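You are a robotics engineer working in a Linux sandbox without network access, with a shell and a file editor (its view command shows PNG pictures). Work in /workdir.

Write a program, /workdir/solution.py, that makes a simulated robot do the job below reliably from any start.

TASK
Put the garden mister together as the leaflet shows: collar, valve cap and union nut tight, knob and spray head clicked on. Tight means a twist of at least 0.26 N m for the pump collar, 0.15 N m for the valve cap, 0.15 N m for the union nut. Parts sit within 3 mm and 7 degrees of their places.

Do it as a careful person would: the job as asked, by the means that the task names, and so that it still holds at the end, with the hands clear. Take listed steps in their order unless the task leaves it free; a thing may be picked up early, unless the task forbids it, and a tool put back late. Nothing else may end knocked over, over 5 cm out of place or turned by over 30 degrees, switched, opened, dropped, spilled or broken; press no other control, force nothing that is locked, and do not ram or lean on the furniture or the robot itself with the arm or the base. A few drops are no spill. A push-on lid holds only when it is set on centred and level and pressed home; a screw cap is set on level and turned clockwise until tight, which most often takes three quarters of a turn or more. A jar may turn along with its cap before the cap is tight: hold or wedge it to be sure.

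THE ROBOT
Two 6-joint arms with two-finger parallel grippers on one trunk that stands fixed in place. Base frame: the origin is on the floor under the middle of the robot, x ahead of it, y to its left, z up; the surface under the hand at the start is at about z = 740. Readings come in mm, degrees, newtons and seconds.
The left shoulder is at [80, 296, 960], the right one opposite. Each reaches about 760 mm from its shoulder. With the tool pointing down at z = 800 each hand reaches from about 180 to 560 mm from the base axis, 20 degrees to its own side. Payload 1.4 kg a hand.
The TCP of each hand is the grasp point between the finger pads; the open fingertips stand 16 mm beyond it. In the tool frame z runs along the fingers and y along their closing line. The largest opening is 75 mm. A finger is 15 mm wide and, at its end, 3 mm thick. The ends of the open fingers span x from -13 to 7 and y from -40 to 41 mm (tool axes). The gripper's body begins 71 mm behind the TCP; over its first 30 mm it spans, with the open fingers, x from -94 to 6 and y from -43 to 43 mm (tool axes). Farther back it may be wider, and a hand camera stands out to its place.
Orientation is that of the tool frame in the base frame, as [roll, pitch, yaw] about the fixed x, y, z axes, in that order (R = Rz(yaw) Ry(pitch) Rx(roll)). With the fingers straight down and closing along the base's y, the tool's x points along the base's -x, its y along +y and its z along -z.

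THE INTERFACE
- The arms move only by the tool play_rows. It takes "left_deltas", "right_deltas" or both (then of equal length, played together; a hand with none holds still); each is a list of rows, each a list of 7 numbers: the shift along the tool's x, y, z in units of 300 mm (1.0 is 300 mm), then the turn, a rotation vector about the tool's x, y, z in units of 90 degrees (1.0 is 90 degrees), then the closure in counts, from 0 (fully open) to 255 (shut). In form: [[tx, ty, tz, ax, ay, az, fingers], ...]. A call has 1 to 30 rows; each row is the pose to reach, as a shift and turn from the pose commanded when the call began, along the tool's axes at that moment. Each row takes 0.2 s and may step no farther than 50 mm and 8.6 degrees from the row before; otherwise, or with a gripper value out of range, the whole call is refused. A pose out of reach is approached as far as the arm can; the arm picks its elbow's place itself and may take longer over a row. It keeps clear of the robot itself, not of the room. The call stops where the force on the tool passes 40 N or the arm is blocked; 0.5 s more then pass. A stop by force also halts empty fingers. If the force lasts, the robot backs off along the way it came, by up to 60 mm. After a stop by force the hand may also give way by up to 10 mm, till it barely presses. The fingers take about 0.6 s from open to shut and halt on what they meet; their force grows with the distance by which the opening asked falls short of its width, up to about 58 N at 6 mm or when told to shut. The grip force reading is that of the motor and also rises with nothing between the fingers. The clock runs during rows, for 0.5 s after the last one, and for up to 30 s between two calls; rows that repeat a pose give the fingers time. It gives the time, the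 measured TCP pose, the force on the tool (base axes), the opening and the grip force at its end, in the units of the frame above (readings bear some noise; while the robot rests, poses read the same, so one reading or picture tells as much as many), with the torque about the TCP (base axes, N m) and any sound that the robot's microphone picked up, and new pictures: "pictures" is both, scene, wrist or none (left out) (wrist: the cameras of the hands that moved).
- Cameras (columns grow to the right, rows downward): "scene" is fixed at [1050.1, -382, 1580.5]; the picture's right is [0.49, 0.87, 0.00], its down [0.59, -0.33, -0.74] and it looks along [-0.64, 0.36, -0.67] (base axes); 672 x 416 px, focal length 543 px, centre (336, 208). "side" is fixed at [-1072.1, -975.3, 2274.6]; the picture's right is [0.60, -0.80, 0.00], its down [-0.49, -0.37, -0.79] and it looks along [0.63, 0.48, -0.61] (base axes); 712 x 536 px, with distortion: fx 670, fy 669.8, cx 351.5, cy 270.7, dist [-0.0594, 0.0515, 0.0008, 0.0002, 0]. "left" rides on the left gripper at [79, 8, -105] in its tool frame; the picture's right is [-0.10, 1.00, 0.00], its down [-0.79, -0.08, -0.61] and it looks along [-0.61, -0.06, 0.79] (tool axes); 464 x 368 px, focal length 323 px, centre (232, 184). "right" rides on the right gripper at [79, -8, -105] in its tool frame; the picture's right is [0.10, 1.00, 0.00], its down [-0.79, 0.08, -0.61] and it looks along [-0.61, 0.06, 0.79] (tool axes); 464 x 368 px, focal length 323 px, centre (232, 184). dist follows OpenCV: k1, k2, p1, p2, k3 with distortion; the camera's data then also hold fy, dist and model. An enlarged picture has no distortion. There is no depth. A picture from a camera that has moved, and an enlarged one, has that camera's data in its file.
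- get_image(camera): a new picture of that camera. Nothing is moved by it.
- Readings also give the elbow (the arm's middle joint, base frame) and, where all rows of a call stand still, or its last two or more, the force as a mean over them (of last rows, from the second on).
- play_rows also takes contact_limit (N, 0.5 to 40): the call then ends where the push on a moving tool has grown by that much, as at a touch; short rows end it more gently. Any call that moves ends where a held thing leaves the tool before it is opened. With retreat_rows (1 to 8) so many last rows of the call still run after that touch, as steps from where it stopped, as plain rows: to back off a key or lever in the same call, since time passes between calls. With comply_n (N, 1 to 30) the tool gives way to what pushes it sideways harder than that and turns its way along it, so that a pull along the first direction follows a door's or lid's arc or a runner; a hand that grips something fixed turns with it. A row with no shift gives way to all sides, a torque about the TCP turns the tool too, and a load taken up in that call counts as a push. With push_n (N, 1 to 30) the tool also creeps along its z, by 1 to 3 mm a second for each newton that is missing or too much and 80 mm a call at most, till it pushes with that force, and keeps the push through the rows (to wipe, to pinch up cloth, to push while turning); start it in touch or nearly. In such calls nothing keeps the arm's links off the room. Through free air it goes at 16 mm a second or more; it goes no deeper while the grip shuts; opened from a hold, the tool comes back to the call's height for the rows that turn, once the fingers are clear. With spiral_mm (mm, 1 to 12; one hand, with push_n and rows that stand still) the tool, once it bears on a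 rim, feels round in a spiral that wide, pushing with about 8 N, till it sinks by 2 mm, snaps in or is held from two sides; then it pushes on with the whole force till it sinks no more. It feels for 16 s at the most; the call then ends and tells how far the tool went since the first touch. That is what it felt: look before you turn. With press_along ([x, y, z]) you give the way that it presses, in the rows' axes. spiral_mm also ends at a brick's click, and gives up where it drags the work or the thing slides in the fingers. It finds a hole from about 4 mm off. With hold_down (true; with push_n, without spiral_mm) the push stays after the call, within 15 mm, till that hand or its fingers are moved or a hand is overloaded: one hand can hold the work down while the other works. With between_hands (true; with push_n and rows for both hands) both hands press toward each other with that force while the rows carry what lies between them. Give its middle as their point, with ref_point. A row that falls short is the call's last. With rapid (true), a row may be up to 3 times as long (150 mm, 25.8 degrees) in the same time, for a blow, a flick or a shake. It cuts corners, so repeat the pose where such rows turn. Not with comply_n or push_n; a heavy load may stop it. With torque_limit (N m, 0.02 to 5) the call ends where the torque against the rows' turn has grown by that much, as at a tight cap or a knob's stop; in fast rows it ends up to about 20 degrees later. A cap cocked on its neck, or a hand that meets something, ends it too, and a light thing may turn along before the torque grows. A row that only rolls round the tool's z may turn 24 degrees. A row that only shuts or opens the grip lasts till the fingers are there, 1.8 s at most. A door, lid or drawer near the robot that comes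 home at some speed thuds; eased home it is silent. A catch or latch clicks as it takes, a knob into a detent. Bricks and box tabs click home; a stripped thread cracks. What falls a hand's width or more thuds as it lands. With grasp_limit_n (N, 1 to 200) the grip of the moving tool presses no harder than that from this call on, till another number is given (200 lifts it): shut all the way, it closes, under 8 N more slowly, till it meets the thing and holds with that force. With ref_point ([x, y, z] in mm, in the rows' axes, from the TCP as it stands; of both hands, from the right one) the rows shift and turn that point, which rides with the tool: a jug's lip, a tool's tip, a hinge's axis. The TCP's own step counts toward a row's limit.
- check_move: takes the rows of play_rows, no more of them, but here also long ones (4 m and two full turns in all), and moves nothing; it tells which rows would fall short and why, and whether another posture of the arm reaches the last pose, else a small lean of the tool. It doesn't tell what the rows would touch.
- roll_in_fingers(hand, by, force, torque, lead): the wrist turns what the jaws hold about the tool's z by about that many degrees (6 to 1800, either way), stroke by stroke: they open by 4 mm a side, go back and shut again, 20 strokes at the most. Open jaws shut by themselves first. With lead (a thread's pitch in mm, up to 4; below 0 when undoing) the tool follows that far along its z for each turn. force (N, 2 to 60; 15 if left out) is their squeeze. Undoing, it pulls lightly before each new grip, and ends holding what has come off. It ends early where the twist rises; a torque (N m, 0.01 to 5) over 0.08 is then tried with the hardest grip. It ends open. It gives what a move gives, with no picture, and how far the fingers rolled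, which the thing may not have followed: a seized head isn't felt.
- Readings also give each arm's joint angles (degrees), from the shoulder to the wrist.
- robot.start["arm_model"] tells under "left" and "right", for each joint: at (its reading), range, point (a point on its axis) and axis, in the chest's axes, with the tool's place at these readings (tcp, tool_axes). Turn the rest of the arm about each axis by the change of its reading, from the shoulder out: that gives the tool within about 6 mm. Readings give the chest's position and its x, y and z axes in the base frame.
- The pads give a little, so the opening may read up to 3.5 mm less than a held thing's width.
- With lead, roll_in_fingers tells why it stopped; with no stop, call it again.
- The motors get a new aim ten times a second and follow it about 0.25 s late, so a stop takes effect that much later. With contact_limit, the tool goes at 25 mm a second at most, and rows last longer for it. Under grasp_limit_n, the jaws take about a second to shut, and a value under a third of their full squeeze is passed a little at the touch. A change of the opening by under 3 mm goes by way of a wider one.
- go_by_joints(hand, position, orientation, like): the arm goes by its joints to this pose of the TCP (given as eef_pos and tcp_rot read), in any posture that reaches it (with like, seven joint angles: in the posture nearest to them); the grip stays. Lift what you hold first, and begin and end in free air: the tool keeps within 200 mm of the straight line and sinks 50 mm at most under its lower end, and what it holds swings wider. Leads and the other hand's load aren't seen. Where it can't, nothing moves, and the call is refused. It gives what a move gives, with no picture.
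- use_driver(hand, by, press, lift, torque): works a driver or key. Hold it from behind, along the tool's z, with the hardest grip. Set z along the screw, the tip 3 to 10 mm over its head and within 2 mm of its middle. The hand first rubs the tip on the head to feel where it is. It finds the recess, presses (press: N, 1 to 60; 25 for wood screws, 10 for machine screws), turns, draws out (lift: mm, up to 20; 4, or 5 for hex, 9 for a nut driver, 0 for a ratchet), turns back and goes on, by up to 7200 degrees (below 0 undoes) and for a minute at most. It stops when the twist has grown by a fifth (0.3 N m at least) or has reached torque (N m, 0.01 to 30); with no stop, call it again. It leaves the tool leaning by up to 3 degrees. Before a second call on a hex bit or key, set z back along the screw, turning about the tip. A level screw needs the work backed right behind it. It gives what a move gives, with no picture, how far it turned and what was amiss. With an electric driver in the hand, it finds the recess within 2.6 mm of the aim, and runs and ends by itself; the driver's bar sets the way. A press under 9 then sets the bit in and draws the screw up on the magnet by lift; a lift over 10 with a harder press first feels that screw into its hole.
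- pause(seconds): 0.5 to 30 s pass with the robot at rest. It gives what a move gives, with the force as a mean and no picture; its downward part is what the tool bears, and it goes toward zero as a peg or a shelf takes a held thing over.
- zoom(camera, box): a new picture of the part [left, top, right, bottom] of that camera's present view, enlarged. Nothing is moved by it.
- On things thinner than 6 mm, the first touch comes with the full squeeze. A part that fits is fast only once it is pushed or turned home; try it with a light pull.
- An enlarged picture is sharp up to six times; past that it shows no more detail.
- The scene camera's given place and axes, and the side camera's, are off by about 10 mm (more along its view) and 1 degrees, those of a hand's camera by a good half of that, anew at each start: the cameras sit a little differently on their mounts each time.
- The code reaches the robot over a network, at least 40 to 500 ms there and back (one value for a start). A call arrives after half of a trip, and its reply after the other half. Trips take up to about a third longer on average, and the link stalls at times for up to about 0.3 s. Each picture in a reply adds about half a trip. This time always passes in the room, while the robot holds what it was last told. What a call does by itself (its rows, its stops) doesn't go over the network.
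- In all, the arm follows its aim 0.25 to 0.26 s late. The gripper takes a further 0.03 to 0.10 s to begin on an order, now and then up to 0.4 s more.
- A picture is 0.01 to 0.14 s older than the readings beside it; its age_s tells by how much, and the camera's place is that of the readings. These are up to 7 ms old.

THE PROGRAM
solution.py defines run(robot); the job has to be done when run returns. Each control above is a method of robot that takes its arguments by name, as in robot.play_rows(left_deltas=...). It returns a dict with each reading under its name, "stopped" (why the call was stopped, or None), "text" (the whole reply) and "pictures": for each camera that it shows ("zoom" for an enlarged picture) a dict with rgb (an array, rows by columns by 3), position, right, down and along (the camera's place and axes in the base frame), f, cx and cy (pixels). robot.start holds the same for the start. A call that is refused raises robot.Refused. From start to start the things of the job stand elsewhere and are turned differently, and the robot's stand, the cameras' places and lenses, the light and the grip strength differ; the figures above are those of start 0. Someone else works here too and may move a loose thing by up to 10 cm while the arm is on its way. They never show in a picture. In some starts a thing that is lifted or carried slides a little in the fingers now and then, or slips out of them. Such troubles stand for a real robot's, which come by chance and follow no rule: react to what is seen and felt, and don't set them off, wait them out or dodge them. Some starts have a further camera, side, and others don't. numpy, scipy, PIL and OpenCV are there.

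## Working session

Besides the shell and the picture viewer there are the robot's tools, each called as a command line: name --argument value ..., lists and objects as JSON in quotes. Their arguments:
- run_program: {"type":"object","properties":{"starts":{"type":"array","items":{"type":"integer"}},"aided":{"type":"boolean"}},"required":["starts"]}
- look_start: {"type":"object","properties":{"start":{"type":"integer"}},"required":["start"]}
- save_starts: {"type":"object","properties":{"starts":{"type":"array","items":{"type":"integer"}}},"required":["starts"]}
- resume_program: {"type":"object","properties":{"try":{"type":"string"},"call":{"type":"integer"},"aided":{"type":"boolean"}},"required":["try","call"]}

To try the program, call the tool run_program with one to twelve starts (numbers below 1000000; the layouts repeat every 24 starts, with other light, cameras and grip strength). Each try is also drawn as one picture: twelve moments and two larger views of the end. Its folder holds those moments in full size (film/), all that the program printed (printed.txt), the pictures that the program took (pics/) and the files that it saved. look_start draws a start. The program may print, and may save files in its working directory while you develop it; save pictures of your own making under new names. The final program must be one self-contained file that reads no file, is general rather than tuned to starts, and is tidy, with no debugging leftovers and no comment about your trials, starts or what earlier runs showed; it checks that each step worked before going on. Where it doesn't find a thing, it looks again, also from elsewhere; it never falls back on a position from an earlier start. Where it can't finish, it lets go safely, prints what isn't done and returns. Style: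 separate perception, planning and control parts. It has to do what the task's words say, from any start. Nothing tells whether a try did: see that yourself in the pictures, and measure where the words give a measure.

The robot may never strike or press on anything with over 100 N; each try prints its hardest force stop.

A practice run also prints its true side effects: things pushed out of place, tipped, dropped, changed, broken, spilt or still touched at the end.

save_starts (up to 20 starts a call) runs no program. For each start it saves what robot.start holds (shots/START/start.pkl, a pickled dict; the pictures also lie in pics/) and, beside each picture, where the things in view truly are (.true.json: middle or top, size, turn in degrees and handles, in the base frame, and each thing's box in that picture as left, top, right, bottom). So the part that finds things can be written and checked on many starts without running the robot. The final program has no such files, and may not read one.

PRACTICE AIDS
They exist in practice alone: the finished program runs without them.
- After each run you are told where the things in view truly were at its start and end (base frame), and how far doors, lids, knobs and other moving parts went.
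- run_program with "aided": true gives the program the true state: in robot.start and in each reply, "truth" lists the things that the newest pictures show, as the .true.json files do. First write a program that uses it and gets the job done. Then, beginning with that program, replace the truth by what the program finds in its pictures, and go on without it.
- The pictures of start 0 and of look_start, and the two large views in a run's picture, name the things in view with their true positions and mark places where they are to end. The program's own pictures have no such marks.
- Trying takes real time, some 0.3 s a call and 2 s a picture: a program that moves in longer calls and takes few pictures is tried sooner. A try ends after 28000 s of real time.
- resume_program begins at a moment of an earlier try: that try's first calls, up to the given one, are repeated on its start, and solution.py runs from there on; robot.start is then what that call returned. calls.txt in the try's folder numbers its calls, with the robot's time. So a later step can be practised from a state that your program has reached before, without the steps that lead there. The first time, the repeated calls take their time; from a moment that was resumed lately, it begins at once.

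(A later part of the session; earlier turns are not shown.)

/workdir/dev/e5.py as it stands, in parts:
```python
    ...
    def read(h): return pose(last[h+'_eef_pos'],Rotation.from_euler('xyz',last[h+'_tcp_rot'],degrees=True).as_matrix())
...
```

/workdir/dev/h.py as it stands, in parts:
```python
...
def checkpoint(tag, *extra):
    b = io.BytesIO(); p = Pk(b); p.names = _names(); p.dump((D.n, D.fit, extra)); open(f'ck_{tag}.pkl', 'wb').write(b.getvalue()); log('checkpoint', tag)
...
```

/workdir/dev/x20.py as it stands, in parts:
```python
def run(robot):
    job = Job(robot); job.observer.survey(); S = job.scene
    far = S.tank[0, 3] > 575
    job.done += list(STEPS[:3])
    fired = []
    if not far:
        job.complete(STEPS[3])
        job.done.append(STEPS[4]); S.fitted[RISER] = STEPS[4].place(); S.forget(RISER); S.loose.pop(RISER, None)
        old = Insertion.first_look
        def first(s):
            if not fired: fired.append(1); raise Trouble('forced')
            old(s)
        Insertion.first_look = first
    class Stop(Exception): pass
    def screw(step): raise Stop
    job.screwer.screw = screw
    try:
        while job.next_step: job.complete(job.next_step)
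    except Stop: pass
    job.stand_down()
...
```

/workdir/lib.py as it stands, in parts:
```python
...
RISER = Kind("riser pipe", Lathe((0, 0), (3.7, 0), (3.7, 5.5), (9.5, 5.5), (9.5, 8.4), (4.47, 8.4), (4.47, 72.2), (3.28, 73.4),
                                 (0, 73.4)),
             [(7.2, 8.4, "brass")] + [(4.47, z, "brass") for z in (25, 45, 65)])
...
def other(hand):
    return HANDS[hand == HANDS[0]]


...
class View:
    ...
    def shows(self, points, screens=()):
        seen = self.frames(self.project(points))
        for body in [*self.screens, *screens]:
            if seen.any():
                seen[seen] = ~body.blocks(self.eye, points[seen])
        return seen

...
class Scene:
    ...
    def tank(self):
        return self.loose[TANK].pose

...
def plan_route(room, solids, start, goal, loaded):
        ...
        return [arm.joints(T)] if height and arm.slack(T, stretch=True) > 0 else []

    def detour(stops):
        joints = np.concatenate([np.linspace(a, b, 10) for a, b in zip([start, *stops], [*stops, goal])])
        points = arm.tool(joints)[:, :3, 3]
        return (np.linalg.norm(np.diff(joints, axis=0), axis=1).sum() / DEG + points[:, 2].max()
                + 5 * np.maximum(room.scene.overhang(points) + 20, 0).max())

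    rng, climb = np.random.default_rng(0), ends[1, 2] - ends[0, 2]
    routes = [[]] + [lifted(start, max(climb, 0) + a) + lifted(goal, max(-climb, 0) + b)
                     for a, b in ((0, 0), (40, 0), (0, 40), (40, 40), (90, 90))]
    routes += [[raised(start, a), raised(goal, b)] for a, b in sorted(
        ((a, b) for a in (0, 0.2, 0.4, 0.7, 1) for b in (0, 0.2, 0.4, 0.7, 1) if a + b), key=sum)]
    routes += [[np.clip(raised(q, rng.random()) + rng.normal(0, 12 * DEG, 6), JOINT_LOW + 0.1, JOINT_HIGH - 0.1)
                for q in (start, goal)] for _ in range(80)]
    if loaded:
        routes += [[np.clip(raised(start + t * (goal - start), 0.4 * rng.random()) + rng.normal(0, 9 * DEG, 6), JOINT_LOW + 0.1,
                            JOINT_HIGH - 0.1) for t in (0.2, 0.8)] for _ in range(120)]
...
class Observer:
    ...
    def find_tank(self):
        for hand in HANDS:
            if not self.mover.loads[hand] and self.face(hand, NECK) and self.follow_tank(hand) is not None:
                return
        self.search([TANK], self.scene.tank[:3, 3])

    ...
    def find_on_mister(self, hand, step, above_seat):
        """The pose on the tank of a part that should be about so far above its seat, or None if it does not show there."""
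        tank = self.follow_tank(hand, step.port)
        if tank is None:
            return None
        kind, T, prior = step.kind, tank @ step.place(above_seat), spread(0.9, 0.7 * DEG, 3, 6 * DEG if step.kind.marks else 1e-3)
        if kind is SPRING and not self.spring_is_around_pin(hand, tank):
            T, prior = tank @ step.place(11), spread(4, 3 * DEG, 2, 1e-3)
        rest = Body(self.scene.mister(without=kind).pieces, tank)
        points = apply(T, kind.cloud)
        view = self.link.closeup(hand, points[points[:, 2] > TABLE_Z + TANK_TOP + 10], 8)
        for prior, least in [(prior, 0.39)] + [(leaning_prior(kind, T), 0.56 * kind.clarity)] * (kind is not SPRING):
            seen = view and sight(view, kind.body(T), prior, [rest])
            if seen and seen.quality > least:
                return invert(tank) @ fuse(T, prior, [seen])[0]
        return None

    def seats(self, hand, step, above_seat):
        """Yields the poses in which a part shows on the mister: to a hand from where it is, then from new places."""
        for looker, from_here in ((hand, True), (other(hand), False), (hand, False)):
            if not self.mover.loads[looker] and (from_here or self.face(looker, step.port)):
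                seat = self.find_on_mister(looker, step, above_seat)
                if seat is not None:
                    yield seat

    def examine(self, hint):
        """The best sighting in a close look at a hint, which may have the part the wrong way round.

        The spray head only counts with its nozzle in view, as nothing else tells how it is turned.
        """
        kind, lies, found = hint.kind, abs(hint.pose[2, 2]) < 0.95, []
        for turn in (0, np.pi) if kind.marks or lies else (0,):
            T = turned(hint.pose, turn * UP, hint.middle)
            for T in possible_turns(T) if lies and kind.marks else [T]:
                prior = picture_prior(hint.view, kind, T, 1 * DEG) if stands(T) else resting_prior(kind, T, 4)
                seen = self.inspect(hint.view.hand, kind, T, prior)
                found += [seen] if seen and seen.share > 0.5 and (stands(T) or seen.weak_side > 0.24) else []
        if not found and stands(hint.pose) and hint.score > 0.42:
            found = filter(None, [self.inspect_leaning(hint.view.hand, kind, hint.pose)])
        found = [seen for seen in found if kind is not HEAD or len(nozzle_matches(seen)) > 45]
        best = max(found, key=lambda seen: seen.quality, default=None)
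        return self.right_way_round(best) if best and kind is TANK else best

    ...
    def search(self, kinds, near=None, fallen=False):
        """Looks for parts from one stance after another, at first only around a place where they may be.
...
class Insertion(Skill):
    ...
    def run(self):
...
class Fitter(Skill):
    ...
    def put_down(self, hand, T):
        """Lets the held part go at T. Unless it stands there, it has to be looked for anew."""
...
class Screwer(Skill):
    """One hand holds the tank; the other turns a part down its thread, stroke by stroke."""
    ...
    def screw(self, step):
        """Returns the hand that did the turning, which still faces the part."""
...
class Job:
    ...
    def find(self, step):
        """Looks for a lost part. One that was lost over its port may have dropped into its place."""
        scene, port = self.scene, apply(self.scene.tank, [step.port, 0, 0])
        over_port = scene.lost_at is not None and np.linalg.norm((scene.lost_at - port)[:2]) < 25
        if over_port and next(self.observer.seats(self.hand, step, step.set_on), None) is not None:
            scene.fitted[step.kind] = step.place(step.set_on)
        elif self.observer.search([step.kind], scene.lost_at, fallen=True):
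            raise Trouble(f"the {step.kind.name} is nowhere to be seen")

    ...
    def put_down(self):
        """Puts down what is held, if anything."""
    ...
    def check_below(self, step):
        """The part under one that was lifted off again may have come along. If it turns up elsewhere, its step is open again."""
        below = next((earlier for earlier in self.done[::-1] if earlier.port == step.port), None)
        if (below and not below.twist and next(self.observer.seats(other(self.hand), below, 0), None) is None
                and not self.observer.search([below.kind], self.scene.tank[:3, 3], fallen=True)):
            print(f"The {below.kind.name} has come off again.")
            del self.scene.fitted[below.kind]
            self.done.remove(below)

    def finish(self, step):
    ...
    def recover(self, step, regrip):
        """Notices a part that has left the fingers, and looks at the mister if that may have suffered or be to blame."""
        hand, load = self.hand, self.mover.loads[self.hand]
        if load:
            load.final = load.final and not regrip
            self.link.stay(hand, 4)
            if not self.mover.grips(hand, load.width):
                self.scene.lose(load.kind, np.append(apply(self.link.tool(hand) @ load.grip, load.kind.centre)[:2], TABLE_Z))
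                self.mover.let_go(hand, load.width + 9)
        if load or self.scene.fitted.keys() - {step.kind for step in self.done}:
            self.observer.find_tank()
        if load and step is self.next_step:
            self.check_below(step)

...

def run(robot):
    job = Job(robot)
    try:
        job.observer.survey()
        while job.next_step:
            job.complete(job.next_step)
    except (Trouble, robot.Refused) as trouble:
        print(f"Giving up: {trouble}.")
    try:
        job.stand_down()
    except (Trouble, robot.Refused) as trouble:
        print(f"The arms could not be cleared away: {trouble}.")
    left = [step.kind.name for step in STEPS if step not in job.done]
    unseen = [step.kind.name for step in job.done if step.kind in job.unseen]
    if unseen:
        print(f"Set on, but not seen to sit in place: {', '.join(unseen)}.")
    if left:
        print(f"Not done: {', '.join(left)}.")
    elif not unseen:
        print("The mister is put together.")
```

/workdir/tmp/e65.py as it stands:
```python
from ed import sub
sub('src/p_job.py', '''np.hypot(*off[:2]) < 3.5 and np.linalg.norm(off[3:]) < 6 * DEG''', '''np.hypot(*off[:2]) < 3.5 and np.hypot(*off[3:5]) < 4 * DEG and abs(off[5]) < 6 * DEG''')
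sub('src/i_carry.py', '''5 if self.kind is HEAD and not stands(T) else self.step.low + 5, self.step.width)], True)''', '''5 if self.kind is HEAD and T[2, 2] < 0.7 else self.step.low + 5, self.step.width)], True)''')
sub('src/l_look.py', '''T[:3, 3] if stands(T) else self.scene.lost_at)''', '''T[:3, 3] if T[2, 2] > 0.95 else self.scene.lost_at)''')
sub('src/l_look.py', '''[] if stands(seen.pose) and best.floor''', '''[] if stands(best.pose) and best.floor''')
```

run_program --starts '[60,27,30,37]' --aided true

```text
start 60: the program ran to its end; ended at 217 s after 156 calls; force stops 0; side effects: none; picture: runs/047_start60/film.png
truly, at the start (base frame, mm): garden mister tank middle [595.0, -7.0, 811.0], turned -61.0 degrees; neck seal middle [507.0, 401.0, 748.0], turned 43.0 degrees; pump barrel middle [824.0, 226.0, 790.0], turned -65.0 degrees; pump plunger middle [394.0, 29.0, 808.0], turned 16.0 degrees; guide bush middle [431.0, -103.0, 752.0], turned 11.0 degrees; valve pin middle [392.0, -392.0, 763.0], turned -89.0 degrees; valve spring middle [662.0, -359.0, 754.0], turned -147.0 degrees; dip tube middle [622.0, -249.0, 802.0], turned -87.0 degrees; riser pipe middle [637.0, -288.0, 781.0], turned 139.0 degrees; pump collar middle [417.0, 249.0, 759.0], turned 111.0 degrees; pump knob middle [403.0, 97.0, 755.0], turned -67.0 degrees; valve cap middle [510.0, -420.0, 755.0], turned 15.0 degrees; union nut middle [522.0, -231.0, 757.0], turned -107.0 degrees; spray head middle [496.0, -523.0, 755.0], turned 16.0 degrees; parts tray middle [527.0, 326.0, 746.0], turned -88.0 degrees; parts tray middle [526.0, -323.0, 757.0], turned -87.0 degrees
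truly, at the end (base frame, mm): garden mister tank middle [596.0, -6.0, 811.0], turned -62.0 degrees; neck seal middle [507.0, 401.0, 748.0], turned 43.0 degrees; pump barrel middle [824.0, 226.0, 790.0], turned -65.0 degrees; pump plunger middle [394.0, 29.0, 808.0], turned 16.0 degrees; guide bush middle [431.0, -103.0, 752.0], turned 11.0 degrees; valve pin middle [392.0, -392.0, 763.0], turned -89.0 degrees; valve spring middle [662.0, -359.0, 754.0], turned -147.0 degrees; dip tube middle [577.0, 31.0, 825.0], turned -72.0 degrees; riser pipe middle [637.0, -288.0, 781.0], turned 139.0 degrees; pump collar middle [417.0, 249.0, 759.0], turned 111.0 degrees; pump knob middle [403.0, 97.0, 755.0], turned -67.0 degrees; valve cap middle [510.0, -420.0, 755.0], turned 15.0 degrees; union nut middle [522.0, -231.0, 757.0], turned -107.0 degrees; spray head middle [496.0, -523.0, 755.0], turned 16.0 degrees; parts tray middle [527.0, 326.0, 746.0], turned -88.0 degrees; garden mister leaflet middle [847.0, -59.0, 873.0], turned -86.0 degrees
            ~~~~~~^^^^^^^^^^^^^^^^^^^^^
AttributeError: Can't get local object 'run.<locals>.screw'

start 27: the program ran to its end; ended at 276 s after 166 calls; force stops 0; side effects: none; picture: runs/047_start27/film.png
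truly, at the start (base frame, mm): garden mister tank middle [504.0, 45.0, 811.0], turned 98.0 degrees; neck seal middle [365.0, 228.0, 744.0], turned -113.0 degrees; pump barrel middle [338.0, 521.0, 794.0], turned 172.0 degrees; pump plunger middle [508.0, 470.0, 811.0], turned 96.0 degrees; guide bush middle [324.0, 33.0, 752.0], turned 166.0 degrees; valve pin middle [376.0, 154.0, 759.0], turned -47.0 degrees; valve spring middle [588.0, -222.0, 754.0], turned 118.0 degrees; dip tube middle [596.0, -182.0, 802.0], turned -92.0 degrees; riser pipe middle [480.0, -222.0, 781.0], turned -178.0 degrees; pump collar middle [364.0, 378.0, 759.0], turned 150.0 degrees; pump knob middle [504.0, 239.0, 755.0], turned 85.0 degrees; valve cap middle [293.0, -258.0, 751.0], turned 167.0 degrees; union nut middle [298.0, -59.0, 753.0], turned -103.0 degrees; spray head middle [526.0, -153.0, 759.0], turned 163.0 degrees; parts tray middle [494.0, -249.0, 757.0], turned -92.0 degrees; parts tray middle [477.0, 439.0, 746.0], turned -85.0 degrees
truly, at the end (base frame, mm): garden mister tank middle [506.0, 46.0, 811.0], turned 99.0 degrees; neck seal middle [365.0, 228.0, 744.0], turned -113.0 degrees; pump barrel middle [338.0, 521.0, 794.0], turned 172.0 degrees; pump plunger middle [508.0, 470.0, 811.0], turned 96.0 degrees; guide bush middle [324.0, 33.0, 752.0], turned 166.0 degrees; valve pin middle [376.0, 154.0, 759.0], turned -47.0 degrees; valve spring middle [588.0, -222.0, 754.0], turned 118.0 degrees; dip tube middle [512.0, 5.0, 825.0], turned -24.0 degrees; riser pipe middle [480.0, -222.0, 781.0], turned -178.0 degrees; pump collar middle [364.0, 378.0, 759.0], turned 150.0 degrees; pump knob middle [504.0, 239.0, 755.0], turned 85.0 degrees; valve cap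 middle [293.0, -258.0, 751.0], turned 167.0 degrees; union nut middle [556.0, 394.0, 757.0], turned -27.0 degrees; spray head middle [526.0, -153.0, 759.0], turned 163.0 degrees; parts tray middle [477.0, 439.0, 746.0], turned -85.0 degrees; parts tray middle [494.0, -249.0, 757.0], turned -92.0 degrees
Trouble: forced.
The riser pipe has come off again.
            ~~~~~~^^^^^^^^^^^^^^^^^^^^^
AttributeError: Can't get local object 'run.<locals>.screw'

start 30: the program ran to its end; ended at 865 s after 456 calls; force stops 0; side effects: mister union is still touched; picture: runs/047_start30/film.png
truly, at the start (base frame, mm): garden mister tank middle [568.0, 52.0, 811.0], turned -91.0 degrees; neck seal middle [458.0, 197.0, 744.0], turned -87.0 degrees; pump barrel middle [701.0, 366.0, 794.0], turned -76.0 degrees; pump plunger middle [673.0, -65.0, 808.0], turned -170.0 degrees; guide bush middle [445.0, 342.0, 756.0], turned -72.0 degrees; valve pin middle [582.0, -349.0, 763.0], turned 21.0 degrees; valve spring middle [404.0, -256.0, 750.0], turned 108.0 degrees; dip tube middle [685.0, -170.0, 802.0], turned -90.0 degrees; riser pipe middle [433.0, -354.0, 781.0], turned 1.0 degrees; pump collar middle [499.0, 509.0, 759.0], turned 46.0 degrees; pump knob middle [510.0, 317.0, 759.0], turned 49.0 degrees; valve cap middle [446.0, -272.0, 755.0], turned 2.0 degrees; union nut middle [480.0, -349.0, 757.0], turned 131.0 degrees; spray head middle [446.0, -172.0, 759.0], turned -135.0 degrees; parts tray middle [585.0, -240.0, 757.0], turned -90.0 degrees; parts tray middle [573.0, 414.0, 746.0], turned -93.0 degrees
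truly, at the end (base frame, mm): garden mister tank middle [569.0, 52.0, 811.0], turned -92.0 degrees; pump barrel middle [701.0, 366.0, 794.0], turned -76.0 degrees; pump plunger middle [673.0, -65.0, 808.0], turned -170.0 degrees; guide bush middle [445.0, 342.0, 756.0], turned -72.0 degrees; valve pin middle [582.0, -349.0, 763.0], turned 21.0 degrees; valve spring middle [404.0, -256.0, 750.0], turned 108.0 degrees; dip tube middle [571.0, 95.0, 825.0], turned -61.0 degrees; riser pipe middle [433.0, -354.0, 781.0], turned 2.0 degrees; pump collar middle [499.0, 509.0, 759.0], turned 46.0 degrees; pump knob middle [510.0, 317.0, 759.0], turned 49.0 degrees; valve cap middle [446.0, -272.0, 755.0], turned 2.0 degrees; union nut middle [573.0, 89.0, 979.0], turned 130.0 degrees; spray head middle [446.0, -172.0, 759.0], turned -135.0 degrees; parts tray middle [573.0, 414.0, 746.0], turned -93.0 degrees; garden mister leaflet middle [912.0, -16.0, 873.0], turned -95.0 degrees; parts tray middle [585.0, -240.0, 757.0], turned -90.0 degrees
Trouble: forced.
Trouble: the union nut and the tank do not show as expected.
Trouble: the union nut and the tank do not show as expected.
Trouble: the right arm was stopped on its way.
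Trouble: the union nut and the tank do not show as expected.
Trouble: the left arm was stopped on its way.
Trouble: the left arm was stopped on its way.
Trouble: the left arm was stopped on its way.
Trouble: the left arm was stopped on its way.
Trouble: the left arm was stopped on its way.
Trouble: the left arm was stopped on its way.
(f"the {step.kind.name} could not be fitted")
<run_path>.Trouble: the union nut could not be fitted

start 37: the program ran to its end; ended at 334 s after 156 calls; force stops 0; side effects: none; picture: runs/047_start37/film.png
truly, at the start (base frame, mm): garden mister tank middle [564.0, -28.0, 811.0], turned -92.0 degrees; neck seal middle [381.0, 15.0, 744.0], turned -163.0 degrees; pump barrel middle [502.0, 287.0, 794.0], turned -136.0 degrees; pump plunger middle [551.0, 206.0, 811.0], turned -123.0 degrees; guide bush middle [303.0, 233.0, 754.0], turned 144.0 degrees; valve pin middle [524.0, -256.0, 763.0], turned -79.0 degrees; valve spring middle [561.0, -346.0, 754.0], turned -45.0 degrees; dip tube middle [583.0, -268.0, 802.0], turned -85.0 degrees; riser pipe middle [390.0, -152.0, 777.0], turned 113.0 degrees; pump collar middle [372.0, 373.0, 759.0], turned 38.0 degrees; pump knob middle [702.0, 388.0, 755.0], turned 31.0 degrees; valve cap middle [426.0, -49.0, 751.0], turned 104.0 degrees; union nut middle [616.0, -442.0, 757.0], turned 106.0 degrees; spray head middle [365.0, -334.0, 759.0], turned 99.0 degrees; parts tray middle [489.0, -346.0, 757.0], turned -85.0 degrees; parts tray middle [485.0, 290.0, 746.0], turned -90.0 degrees
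truly, at the end (base frame, mm): garden mister tank middle [564.0, -28.0, 811.0], turned -92.0 degrees; neck seal middle [381.0, 15.0, 744.0], turned -163.0 degrees; pump barrel middle [502.0, 287.0, 794.0], turned -136.0 degrees; pump plunger middle [551.0, 206.0, 811.0], turned -123.0 degrees; guide bush middle [303.0, 233.0, 754.0], turned 144.0 degrees; valve pin middle [524.0, -256.0, 763.0], turned -79.0 degrees; valve spring middle [561.0, -346.0, 754.0], turned -45.0 degrees; dip tube middle [565.0, 14.0, 825.0], turned -47.0 degrees; riser pipe middle [390.0, -152.0, 777.0], turned 113.0 degrees; pump collar middle [372.0, 373.0, 759.0], turned 38.0 degrees; pump knob middle [702.0, 388.0, 755.0], turned 31.0 degrees; valve cap middle [426.0, -49.0, 751.0], turned 104.0 degrees; union nut middle [470.0, 99.0, 753.0], turned -155.0 degrees; spray head middle [365.0, -334.0, 759.0], turned 99.0 degrees; parts tray middle [485.0, 290.0, 746.0], turned -90.0 degrees; garden mister leaflet middle [809.0, 5.0, 873.0], turned -100.0 degrees
Trouble: forced.
The riser pipe has come off again.
            ~~~~~~^^^^^^^^^^^^^^^^^^^^^
AttributeError: Can't get local object 'run.<locals>.screw'
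```

```bash
cd /workdir; grep -E "=====|TROUBLE|SEARCH|PUTDOWN|!!|SEAT|WATCH|hint|DONE|inspect \w+ tank" runs/047_start30/log.txt | sed -n '/dip tube (/,$p' | cut -c1-200 | head -90; for s in 60 27 37; do echo == $s; grep -E "=====|TROUBLE|SEARCH|PUTDOWN|!!|SEAT|WATCH|DONE" runs/047_start$s/log.txt | cut -c1-200; done
```

```text
[55] ===== dip tube ('right', 60, 0, -3.6, True) at [ 685.  -163.6  802.1] tilt 0 true ([685.0, -170.0, 802.0], [744.0, 861.0], -90.0, 0) 1s
[69] WATCH dip tube ['right', 'left'] None
[80] WATCH dip tube ['right', 'left'] 1.85
[99]   !! None ['right hand out of reach, approached as far as the arm can: row 5 (row 5: the arm would meet the other arm; short by 6.0 mm and 0.0 degrees)']
[105] inspect right tank [563.1  33.3 740. ] 0.59/0.8 [ 3.2 -1.6  4.7]
[106] SEAT dip tube 0.53/0.6 [-1.3  1.  -0.1] true 0.2 0 
[106] DONE dip tube 71s clock 210.7 tank ([569.0, 52.0, 811.0], -92.0) 
[106] ===== union nut ('right', 50, 0, -3.5, True) at [ 478.7 -345.1  756.4] tilt 0 true ([480.0, -349.0, 757.0], [744.0, 769.0], 131.0, 0) 1s
[120] WATCH union nut ['right', 'left'] None
[120] TROUBLE forced ([572.0, 92.0, 986.0], [974.0, 999.0], -136.0, 0)
[124] inspect left tank [565.5  30.6 740. ] 0.47/1.0 [-2.3  1.5  3. ]
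[125] inspect left tank [563.1  33.2 740. ] 0.47/1.0 [-0.2 -0.9  3.1]
[126] SEAT riser pipe 0.22/1.0 None true -132.6 0 
[128] inspect left tank [563.   33.3 740. ] 0.48/0.9 [-0.9  1.   3.2]
[129] SEAT riser pipe 0.40/0.6 [-0.7 -0.1 -2.7] true -132.6 0 
[133] WATCH union nut ['right', 'left'] None
[165] WATCH union nut ['right', 'left'] 2.08
[173] TROUBLE the union nut and the tank do not show as expected ([572.0, 96.0, 975.0], [962.0, 987.0], -136.0, 1)
[178] inspect left tank [562.6  35.2 740. ] 0.47/1.0 [ 0.6 -2.   2.4]
[179] inspect left tank [563.1  34.1 740. ] 0.48/1.0 [ 0.1 -1.   2.4]
[180] SEAT riser pipe 0.21/1.0 None true -132.6 0 
[182] inspect left tank [563.1  34.1 740. ] 0.45/1.0 [-0.6 -2.1  3.3]
[183] SEAT riser pipe 0.18/0.9 None true -132.6 0 
[221] SEARCH ['riser pipe'] missing ['riser pipe'] 38 calls 78s true ([433.0, -354.0, 781.0], [744.0, 818.0], 2.0, 0)
[224] WATCH union nut ['right', 'left'] None
[238] WATCH union nut ['right', 'left'] 2.09
[246] TROUBLE the union nut and the tank do not show as expected ([573.0, 95.0, 972.0], [959.0, 985.0], -136.0, 0)
[251] inspect left tank [562.5  33.2 740. ] 0.46/1.0 [1.9 1.6 2.1]
[252] inspect left tank [564.5  35.9 740. ] 0.45/1.0 [-0.1 -0.8  2.2]
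[253] SEAT riser pipe 0.24/0.8 None true -132.6 0 
[255] inspect left tank [564.4  36.  740. ] 0.54/0.9 [-1.  -2.2  2.1]
[256] SEAT riser pipe 0.23/0.9 None true -132.6 0 
[294] SEARCH ['riser pipe'] missing ['riser pipe'] 38 calls 77s true ([433.0, -354.0, 781.0], [744.0, 818.0], 2.0, 0)
[295] PUTDOWN right [440. 100. 740.] tilt 0
[296]   !! stopped in row 17 (right hand): the held thing left the tool; the commanded pose is now the measured one []
[296] TROUBLE the right arm was stopped on its way ([499.0, 82.0, 753.0], [740.0, 765.0], -104.0, 180)
[302] inspect left tank [563.6  34.7 740. ] 0.48/1.0 [-0.6 -1.2  3. ]
[303] inspect left tank [563.3  34.2 740. ] 0.48/1.0 [-0.2 -0.8  2.9]
[304] SEAT riser pipe 0.19/0.9 None true -132.6 0 
[307] inspect right tank [563.3  34.1 740. ] 0.55/0.9 [ 0.9 -3.7  4. ]
[308] SEAT riser pipe 0.24/0.9 None true -132.6 0 
[311] inspect left tank [563.9  29.5 740. ] 0.48/0.9 [-1.4  3.5  2.3]
[312] SEAT riser pipe 0.39/0.6 [-0.1 -0.1 -2.7] true -132.6 0 
[316]   hint union nut 0.62 [495.5  89.2 754.5] tilt 0 -> None
[318]   hint union nut 0.60 [496.1  90.9 756.5] tilt 90 -> None
[319]   hint union nut 0.65 [495.5  89.2 754.5] tilt 180 -> (np.float64(0.48), array([493.5,  87.7, 752.3]), 179)
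[319] SEARCH ['union nut'] missing [] 7 calls 6s true ([499.0, 82.0, 753.0], [740.0, 765.0], -104.0, 180)
[319] ===== union nut ('right', 154, 0, -21.4, False) at [493.5  87.7 752.3] tilt 179 true ([499.0, 82.0, 753.0], [740.0, 765.0], -104.0, 180) 5s
[336] PUTDOWN right [ 509.4 -226.1  762.5] tilt 100
[344]   !! stopped in row 6 (right hand): the force on the tool changed by as much as was asked; the commanded pose now lies on the row's line, as far along as the tool got []
[349]   hint union nut 0.50 [ 528.  -215.8  754.5] tilt 0 -> None
[351]   hint union nut 0.62 [ 519.2 -223.1  756.5] tilt 90 -> None
[353]   hint union nut 0.45 [ 544.2 -206.8  756.5] tilt 90 -> None
[354]   hint union nut 0.52 [ 524.2 -218.3  754.5] tilt 180 -> None
[355]   hint union nut 0.33 [ 517.4 -138.1  754.5] tilt 0 -> None
[359]   hint union nut 0.59 [ 517.8 -220.1  754.5] tilt 0 -> None
[361]   hint union nut 0.64 [ 518.5 -222.5  756.5] tilt 90 -> (np.float64(0.52), array([ 516.3, -222.6,  757.7]), 91)
[362]   hint union nut 0.59 [ 516.  -222.4  754.5] tilt 180 -> None
[362] SEARCH ['union nut'] missing [] 16 calls 12s true ([519.0, -228.0, 759.0], [745.0, 773.0], 119.0, 90)
[362] ===== union nut ('right', 86, 0, -2.8, True) at [ 516.3 -222.6  757.7] tilt 91 true ([519.0, -228.0, 759.0], [745.0, 773.0], 119.0, 90) 1s
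[376] WATCH union nut ['right', 'left'] None
[385] TROUBLE the union nut and the tank do not show as expected ([570.0, 95.0, 973.0], [960.0, 986.0], 131.0, 1)
[389] inspect left tank [562.9  33.2 740. ] 0.44/1.0 [1.5 2.3 2.3]
[390] inspect left tank [564.3  36.3 740. ] 0.44/1.0 [-0.  -0.7  2.3]
[391] SEAT riser pipe 0.20/1.0 None true -132.6 0 
[393] inspect left tank [564.2  36.4 740. ] 0.45/1.0 [-0.6 -3.1  1.9]
[394] SEAT riser pipe 0.27/0.9 None true -132.6 0 
[397]   !! None ['left hand out of reach, approached as far as the arm can: row 17 (row 17: joint 4 at its end (1 is at the shoulder); short by 33.0 mm and 6.0 degrees)']
[397] TROUBLE the left arm was stopped on its way ([571.0, 92.0, 977.0], [964.0, 989.0], 130.0, 1)
[400] inspect left tank [563.7  34.  740. ] 0.45/1.0 [1.  0.6 2. ]
[401] inspect left tank [564.7  35.6 740. ] 0.48/1.0 [-0.2 -0.8  2.1]
[402] SEAT riser pipe 0.32/0.9 None true -132.6 0 
[404] inspect left tank [564.6  35.8 740. ] 0.46/1.0 [-0.9 -2.8  2.4]
[405] SEAT riser pipe 0.20/0.6 None true -132.6 0 
[408]   !! None ['left hand out of reach, approached as far as the arm can: row 17 (row 17: joint 4 at its end (1 is at the shoulder); short by 32.0 mm and 6.0 degrees)']
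[408] TROUBLE the left arm was stopped on its way ([572.0, 91.0, 977.0], [964.0, 990.0], 130.0, 1)
[411] inspect left tank [563.8  33.9 740. ] 0.49/1.0 [0.5 0.4 2. ]
[412] inspect left tank [564.5  35.3 740. ] 0.47/1.0 [-0.2 -1.   2.1]
[413] SEAT riser pipe 0.31/0.9 None true -132.6 0 
[415] inspect left tank [564.5  35.4 740. ] 0.43/1.0 [-0.7 -2.4  2. ]
[416] SEAT riser pipe 0.21/0.8 None true -132.6 0 
[419]   !! None ['left hand out of reach, approached as far as the arm can: row 21 (row 21: the arm would meet the other arm; short by 5.0 mm and 1.0 degrees)']
[420] TROUBLE the left arm was stopped on its way ([573.0, 89.0, 978.0], [966.0, 991.0], 130.0, 1)
[423] inspect left tank [563.8  33.6 740. ] 0.46/1.0 [ 0.5 -0.3  2.5]
[424] inspect left tank [563.8  34.1 740. ] 0.45/1.0 [ 0.3 -1.   2.4]
[425] SEAT riser pipe 0.35/0.8 None true -132.6 0 
[427] inspect left tank [563.9  34.  740. ] 0.42/1.0 [-0.3 -1.7  2. ]
[428] SEAT riser pipe 0.31/1.0 None true -132.6 0 
[431]   !! None ['left hand out of reach, approached as far as the arm can: row 21 (row 21: the arm would meet the other arm; short by 6.0 mm and 1.0 degrees)']
[432] TROUBLE the left arm was stopped on its way ([573.0, 90.0, 979.0], [966.0, 992.0], 130.0, 1)
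== 60
[50] ===== dip tube ('right', 55, 0, -3.1, True) at [ 628.5 -247.8  802. ] tilt 0 true ([622.0, -249.0, 802.0], [744.0, 861.0], -87.0, 0) 1s
[64] WATCH dip tube ['right', 'left'] None
[89] WATCH dip tube ['right', 'left'] 2.38
[140] WATCH dip tube ['right', 'left'] 1.51
[156] SEAT dip tube 0.48/0.7 [-0.2  1.4  0.7] true 0.2 0 
[156] DONE dip tube 106s clock 217.0 tank ([596.0, -6.0, 811.0], -62.0) 
    D.step = step; t = time.time(); old(s, step); log('DONE', step.kind.name, f'{time.time() - t:.0f}s', 'clock', s.link.reply.get('clock'), 'tank', tru(TANK)[::2], (peek(step.kind, TANK) or '') if st
== 27
[55] ===== dip tube ('right', 50, 0, -2.6, True) at [ 581.1 -181.9  802.1] tilt 0 true ([596.0, -182.0, 802.0], [744.0, 861.0], -92.0, 0) 1s
[69] WATCH dip tube ['right', 'left'] None
[94] WATCH dip tube ['right', 'left'] 0.92
[111] SEAT dip tube 0.55/0.7 [ 1.5 -0.4  0.4] true 0.2 0 
[111] DONE dip tube 67s clock 178.6 tank ([506.0, 46.0, 811.0], 99.0) 
[111] ===== union nut ('left', 35, 0, -1.2, True) at [280.2 -59.2 752.5] tilt 0 true ([298.0, -59.0, 753.0], [740.0, 765.0], -103.0, 0) 0s
[126] WATCH union nut ['left', 'right'] None
[126] TROUBLE forced ([511.0, 0.0, 988.0], [975.0, 1001.0], -78.0, 1)
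[137] SEAT riser pipe 0.21/1.0 None true -132.6 0 
[140] SEAT riser pipe 0.26/0.9 None true -132.6 0 
[155] SEARCH ['riser pipe'] missing [] 15 calls 29s true ([480.0, -222.0, 781.0], [744.0, 818.0], -178.0, 0)
[155] PUTDOWN left [540. 400. 744.] tilt 0
[166] DONE union nut 85s clock 275.9 tank ([506.0, 46.0, 811.0], 99.0) 
    D.step = step; t = time.time(); old(s, step); log('DONE', step.kind.name, f'{time.time() - t:.0f}s', 'clock', s.link.reply.get('clock'), 'tank', tru(TANK)[::2], (peek(step.kind, TANK) or '') if st
== 37
[52] ===== dip tube ('right', 50, 0, -3.1, True) at [ 574.8 -266.5  802.2] tilt 0 true ([583.0, -268.0, 802.0], [744.0, 861.0], -85.0, 0) 1s
[66] WATCH dip tube ['right', 'left'] None
[80] WATCH dip tube ['right', 'left'] 2.57
[110] SEAT dip tube 0.51/0.5 [-0.4 -0.1 -1.1] true 0.2 0 
[110] DONE dip tube 84s clock 237.2 tank ([564.0, -28.0, 811.0], -92.0) 
[110] ===== union nut ('right', 45, 0, -1.8, True) at [ 607.5 -439.9  756.4] tilt 0 true ([616.0, -442.0, 757.0], [744.0, 769.0], 106.0, 0) 0s
[124] WATCH union nut ['right', 'left'] None
[124] TROUBLE forced ([563.0, 10.0, 984.0], [971.0, 997.0], -166.0, 1)
[130] SEAT riser pipe 0.20/0.9 None true -136.6 0 
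[133] SEAT riser pipe 0.19/0.9 None true -136.6 0 
[144] SEARCH ['riser pipe'] missing [] 11 calls 16s true ([390.0, -152.0, 777.0], [740.0, 814.0], 113.0, 0)
[144] PUTDOWN right [460. 100. 740.] tilt 0
[156] DONE union nut 76s clock 332.7 tank ([564.0, -28.0, 811.0], -92.0) 
    D.step = step; t = time.time(); old(s, step); log('DONE', step.kind.name, f'{time.time() - t:.0f}s', 'clock', s.link.reply.get('clock'), 'tank', tru(TANK)[::2], (peek(step.kind, TANK) or '') if st
```

```bash
cd /workdir; python3 - <<'E'
def sub(f,old,new):
    p='/workdir/src/'+f; s=open(p).read(); assert s.count(old)==1,(f,old,s.count(old)); open(p,'w').write(s.replace(old,new))
sub('p_job.py','''        if (below and not below.twist and next(self.observer.seats(other(self.hand), below, 0), None) is None
                and not self.observer.search([below.kind], self.scene.tank[:3, 3], fallen=True)):
            print(f"The {below.kind.name} has come off again.")
            del self.scene.fitted[below.kind]
            self.done.remove(below)
''','''        if not below or below.twist or below.kind in self.unseen or self.observer.shows(other(self.hand), below, 0):
            return
        self.put_down()
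        if self.observer.shows(self.hand, below, 0):
            return
        if self.observer.search([below.kind], self.scene.tank[:3, 3], fallen=True):
            self.unseen.add(below.kind)
        else:
            print(f"The {below.kind.name} has come off again.")
            del self.scene.fitted[below.kind]
            self.done.remove(below)
''')
sub('p_job.py','''next(self.observer.seats(self.hand, step, step.set_on), None) is not None:''','''self.observer.shows(self.hand, step, step.set_on):''')
sub('l_look.py','''    def examine(self, hint):
''','''    def shows(self, hand, step, above_seat):
        """Whether a part is on the mister at all."""
        return next(self.seats(hand, step, above_seat), None) is not None

    def examine(self, hint):
''')
sub('l_look.py','''        for prior, least in [(prior, 0.39)] + ''','''        least = 0.5 if kind is RISER else 0.39  # two upright lines in the background look much like a riser
        for prior, least in [(prior, least)] + ''')
sub('g_room.py','''    rng, climb = np.random.default_rng(0), ends[1, 2] - ends[0, 2]
''','''    rng, climb = np.random.default_rng(int(1e6 * abs(start).sum())), ends[1, 2] - ends[0, 2]
''')
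# a put-down that ends in trouble must not end the check
sub('p_job.py','''        if load or self.scene.fitted.keys() - {step.kind for step in self.done}:
            self.observer.find_tank()
        if load and step is self.next_step:
''','''        if load or self.scene.fitted.keys() - {step.kind for step in self.done}:
            self.observer.find_tank()
        if self.takings and step is self.next_step and step.kind not in self.scene.fitted:
''')
p='/workdir/dev/x20.py'; s=open(p).read()
s=s.replace("    job.screwer.screw = screw\n","    Screwer.screw = lambda s, step: screw(step)\n").replace("def run(robot):","def checkpoint(*a): pass\ndef run(robot):")
open(p,'w').write(s)
E
./build.sh dev/h.py dev/x20.py; awk 'length>130' lib.py
```

```text
(no output)
```

run_program --starts '[60,30]' --aided true

```text
start 60: the program ran to its end; ended at 344 s after 228 calls; force stops 0; side effects: none; picture: runs/048_start60/film.png
truly, at the start (base frame, mm): garden mister tank middle [595.0, -7.0, 811.0], turned -61.0 degrees; neck seal middle [507.0, 401.0, 748.0], turned 43.0 degrees; pump barrel middle [824.0, 226.0, 790.0], turned -65.0 degrees; pump plunger middle [394.0, 29.0, 808.0], turned 16.0 degrees; guide bush middle [431.0, -103.0, 752.0], turned 11.0 degrees; valve pin middle [392.0, -392.0, 763.0], turned -89.0 degrees; valve spring middle [662.0, -359.0, 754.0], turned -147.0 degrees; dip tube middle [622.0, -249.0, 802.0], turned -87.0 degrees; riser pipe middle [637.0, -288.0, 781.0], turned 139.0 degrees; pump collar middle [417.0, 249.0, 759.0], turned 111.0 degrees; pump knob middle [403.0, 97.0, 755.0], turned -67.0 degrees; valve cap middle [510.0, -420.0, 755.0], turned 15.0 degrees; union nut middle [522.0,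 -231.0, 757.0], turned -107.0 degrees; spray head middle [496.0, -523.0, 755.0], turned 16.0 degrees; parts tray middle [527.0, 326.0, 746.0], turned -88.0 degrees; parts tray middle [526.0, -323.0, 757.0], turned -87.0 degrees
truly, at the end (base frame, mm): garden mister tank middle [596.0, -7.0, 811.0], turned -62.0 degrees; neck seal middle [507.0, 401.0, 748.0], turned 43.0 degrees; pump barrel middle [824.0, 226.0, 790.0], turned -65.0 degrees; pump plunger middle [394.0, 29.0, 808.0], turned 16.0 degrees; guide bush middle [431.0, -103.0, 752.0], turned 11.0 degrees; valve pin middle [392.0, -392.0, 763.0], turned -89.0 degrees; valve spring middle [662.0, -359.0, 754.0], turned -147.0 degrees; dip tube middle [576.0, 30.0, 825.0], turned -58.0 degrees; riser pipe middle [576.0, 30.0, 914.0], turned 143.0 degrees; pump collar middle [417.0, 249.0, 759.0], turned 111.0 degrees; pump knob middle [403.0, 97.0, 755.0], turned -67.0 degrees; valve cap middle [510.0, -420.0, 755.0], turned 15.0 degrees; union nut middle [576.0, 30.0, 883.0], turned -25.0 degrees; spray head middle [496.0, -523.0, 755.0], turned 16.0 degrees; parts tray middle [526.0, -323.0, 757.0], turned -87.0 degrees; parts tray middle [527.0, 326.0, 746.0], turned -88.0 degrees
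Trouble: the left arm was stopped on its way.

start 30: the program ran to its end; ended at 521 s after 289 calls; force stops 0; side effects: none; picture: runs/048_start30/film.png
truly, at the start (base frame, mm): garden mister tank middle [568.0, 52.0, 811.0], turned -91.0 degrees; neck seal middle [458.0, 197.0, 744.0], turned -87.0 degrees; pump barrel middle [701.0, 366.0, 794.0], turned -76.0 degrees; pump plunger middle [673.0, -65.0, 808.0], turned -170.0 degrees; guide bush middle [445.0, 342.0, 756.0], turned -72.0 degrees; valve pin middle [582.0, -349.0, 763.0], turned 21.0 degrees; valve spring middle [404.0, -256.0, 750.0], turned 108.0 degrees; dip tube middle [685.0, -170.0, 802.0], turned -90.0 degrees; riser pipe middle [433.0, -354.0, 781.0], turned 1.0 degrees; pump collar middle [499.0, 509.0, 759.0], turned 46.0 degrees; pump knob middle [510.0, 317.0, 759.0], turned 49.0 degrees; valve cap middle [446.0, -272.0, 755.0], turned 2.0 degrees; union nut middle [480.0, -349.0, 757.0], turned 131.0 degrees; spray head middle [446.0, -172.0, 759.0], turned -135.0 degrees; parts tray middle [585.0, -240.0, 757.0], turned -90.0 degrees; parts tray middle [573.0, 414.0, 746.0], turned -93.0 degrees
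truly, at the end (base frame, mm): garden mister tank middle [570.0, 54.0, 811.0], turned -93.0 degrees; neck seal middle [458.0, 197.0, 744.0], turned -87.0 degrees; pump barrel middle [701.0, 366.0, 794.0], turned -76.0 degrees; pump plunger middle [673.0, -65.0, 808.0], turned -170.0 degrees; guide bush middle [445.0, 342.0, 756.0], turned -72.0 degrees; valve pin middle [582.0, -349.0, 763.0], turned 21.0 degrees; valve spring middle [404.0, -256.0, 750.0], turned 108.0 degrees; dip tube middle [572.0, 96.0, 825.0], turned -69.0 degrees; riser pipe middle [571.0, 96.0, 914.0], turned 5.0 degrees; pump collar middle [499.0, 509.0, 759.0], turned 46.0 degrees; pump knob middle [510.0, 317.0, 759.0], turned 49.0 degrees; valve cap middle [446.0, -272.0, 755.0], turned 2.0 degrees; union nut middle [572.0, 95.0, 883.0], turned -127.0 degrees; spray head middle [446.0, -172.0, 759.0], turned -134.0 degrees; parts tray middle [573.0, 414.0, 746.0], turned -93.0 degrees
Trouble: forced.
The riser pipe has come off again.
```

```bash
cd /workdir; for s in 60 30; do echo == $s; grep -E "=====|TROUBLE|SEARCH|PUTDOWN|!!|SEAT|WATCH|DONE" runs/048_start$s/log.txt | grep -v "changed by as much"| cut -c1-200; done; sed -n 95,158p src/g_room.py | grep -n "" | sed -n '1,17p;58,64p'; tmp/L.sh 044 46 1047 1052 200; grep -n "def lifting_height" -A12 src/*.py
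```

```text
== 60
[52] ===== dip tube ('right', 55, 0, -3.1, True) at [ 628.7 -248.5  802.2] tilt 0 true ([622.0, -249.0, 802.0], [744.0, 861.0], -87.0, 0) 1s
[66] WATCH dip tube ['right', 'left'] None
[89]   !! None ['left hand out of reach, approached as far as the arm can: row 3 (row 3: the arm would meet the other arm; short by 7.0 mm and 2.0 degrees)']
[91] TROUBLE the left arm was stopped on its way ([574.0, 30.0, 939.0], [881.0, 998.0], -52.0, 1)
[98] WATCH dip tube ['right', 'left'] None
[111] WATCH dip tube ['right', 'left'] 2.44
[143] SEAT dip tube 0.47/0.7 [-0.6  2.1  0.3] true 0.2 0 
[143] DONE dip tube 99s clock 224.4 tank ([595.0, -7.0, 811.0], -61.0) 
[143] ===== riser pipe ('right', 45, 0, -1.7, True) at [ 643.5 -288.2  780.6] tilt 0 true ([637.0, -288.0, 781.0], [744.0, 818.0], 139.0, 0) 0s
[159] WATCH riser pipe ['right', 'left'] None
[185] SEAT riser pipe 0.78/1.0 [-0.2 -0.1 -0. ] true 0.4 0 
[185] DONE riser pipe 40s clock 276.9 tank ([595.0, -7.0, 811.0], -61.0) 
[185] ===== union nut ('right', 50, 0, -2.4, True) at [ 526.7 -231.7  756.5] tilt 0 true ([522.0, -231.0, 757.0], [744.0, 769.0], -107.0, 0) 1s
[200] WATCH union nut ['right', 'left'] None
[226] SEAT union nut 0.84/0.9 [-0.4  0.9  4.7] true 5.1 0 
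== 30
[54] ===== dip tube ('right', 60, 0, -3.6, True) at [ 683.8 -164.9  802.1] tilt 0 true ([685.0, -170.0, 802.0], [744.0, 861.0], -90.0, 0) 1s
[66] WATCH dip tube ['right', 'left'] None
[93] WATCH dip tube ['right', 'left'] 1.86
[109] SEAT dip tube 0.44/0.7 [-0.9  1.4  0.5] true 0.2 0 
[109] DONE dip tube 73s clock 207.3 tank ([569.0, 52.0, 811.0], -92.0) 
[109] ===== union nut ('right', 50, 0, -4.1, True) at [ 480.2 -344.9  756.3] tilt 0 true ([480.0, -349.0, 757.0], [744.0, 769.0], 131.0, 0) 1s
[123] WATCH union nut ['right', 'left'] None
[123] TROUBLE forced ([570.0, 91.0, 983.0], [971.0, 996.0], -145.0, 1)
[129] SEAT riser pipe 0.22/1.0 None true -132.6 0 
[134] SEAT riser pipe 0.21/1.0 None true -132.6 0 
[134] PUTDOWN right [440. 100. 740.] tilt 0
[148] SEAT riser pipe 0.65/0.1 None true -132.6 0 
[152] SEAT riser pipe 0.41/0.6 None true -132.6 0 
[156] SEAT riser pipe 0.22/0.9 None true -132.6 0 
[190] SEARCH ['riser pipe'] missing [] 34 calls 45s true ([433.0, -354.0, 781.0], [744.0, 818.0], 1.0, 0)
[190] DONE union nut 121s clock 365.0 tank ([569.0, 52.0, 811.0], -92.0) 
[190] ===== riser pipe ('right', 55, 0, -2.0, True) at [ 432.2 -350.6  780.7] tilt 0 true ([433.0, -354.0, 781.0], [744.0, 818.0], 1.0, 0) 1s
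[204] WATCH riser pipe ['right', 'left'] None
[243] SEAT riser pipe 0.77/0.9 [ 0.6 -0.6  0.5] true 0.4 0 
[243] DONE riser pipe 54s clock 437.3 tank ([570.0, 54.0, 811.0], -93.0) 
[243] ===== union nut ('left', 40, 0, -1.4, True) at [444.4 103.3 752.8] tilt 0 true ([447.0, 98.0, 753.0], [740.0, 765.0], -134.0, 0) 0s
[258] WATCH union nut ['left', 'right'] None
[287] SEAT union nut 0.71/0.9 [-0.1  0.4  4.8] true 5.1 0 
1:                    nearest = a + np.clip((tall - a) @ (b - a) / ((b - a) @ (b - a)), 0, 1)[:, None] * (b - a)
2:                    gap = min(gap, np.sqrt(((tall - nearest) ** 2).sum(1).min()) - LINK_RADIUS - margin)
3:            gaps.append(min(gap, 30))
4:        return np.array(gaps)
5:
6:
7:def stance(hand, azimuth, reach, height, turn=0, tilt=15):
8:    """A tool pose given about the arm's base, in degrees that count towards the arm's own side."""
9:    side = outward(hand) * DEG
10:    position = arm_base(hand) * [1, 1, 0] + reach * heading(azimuth * side) + height * UP
11:    return pose(position, hand_rotation((azimuth + turn) * side, tilt * DEG))
12:
13:
14:def parked(hand):
15:    return inverse(hand, stance(hand, 35, 280, 1040))
16:
17:
58:        routes.sort(key=detour)
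59:    for stops in routes:
60:        if free([start, *stops, goal]):
61:            return [*stops, goal]
62:    raise Trouble("there is no free way for the arm")
63:
64:
[1047] grip right 20.7 {'grasp_limit_n': 40} 37.0 [-2.2 0.1 0.5]
[1050] load spray head 0.65/0.8 0.71/0.8 [ 0.6 0.1 -0.8] [-1.8 -1.5 -0. ] w 20.7 true ()
[1051] !! stopped in row 14 (right hand): the held thing left the tool; the commanded pose is now the measured one ['heard: thud']
[1051] TROUBLE the right arm was stopped on its way ()
src/i_carry.py:78:def lifting_height(scene, step, T):
src/i_carry.py-79-    """How far a part at T has to rise to come free of its socket or of the mister."""
src/i_carry.py-80-    if scene.floor(T[:3, 3]) > TRAY_Z:
src/i_carry.py-81-        return hovering_height(scene, step) - T[2, 3] + step.kind.clearing(tilt_of(T), 0)
src/i_carry.py-82-    return 45 if step.kind is TUBE else 30
src/i_carry.py-83-
src/i_carry.py-84-
src/i_carry.py-85-class CarryPlanner:
src/i_carry.py-86-    """Scores are given for each of a hold's tool poses."""
src/i_carry.py-87-
src/i_carry.py-88-    def __init__(self, scene, step):
src/i_carry.py-89-        self.scene, self.step, self.kind, self.room = scene, step, step.kind, Room(scene, without=[step.kind])
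src/i_carry.py-90-        self.seat = scene.tank @ step.place(step.set_on + step.drop)
```

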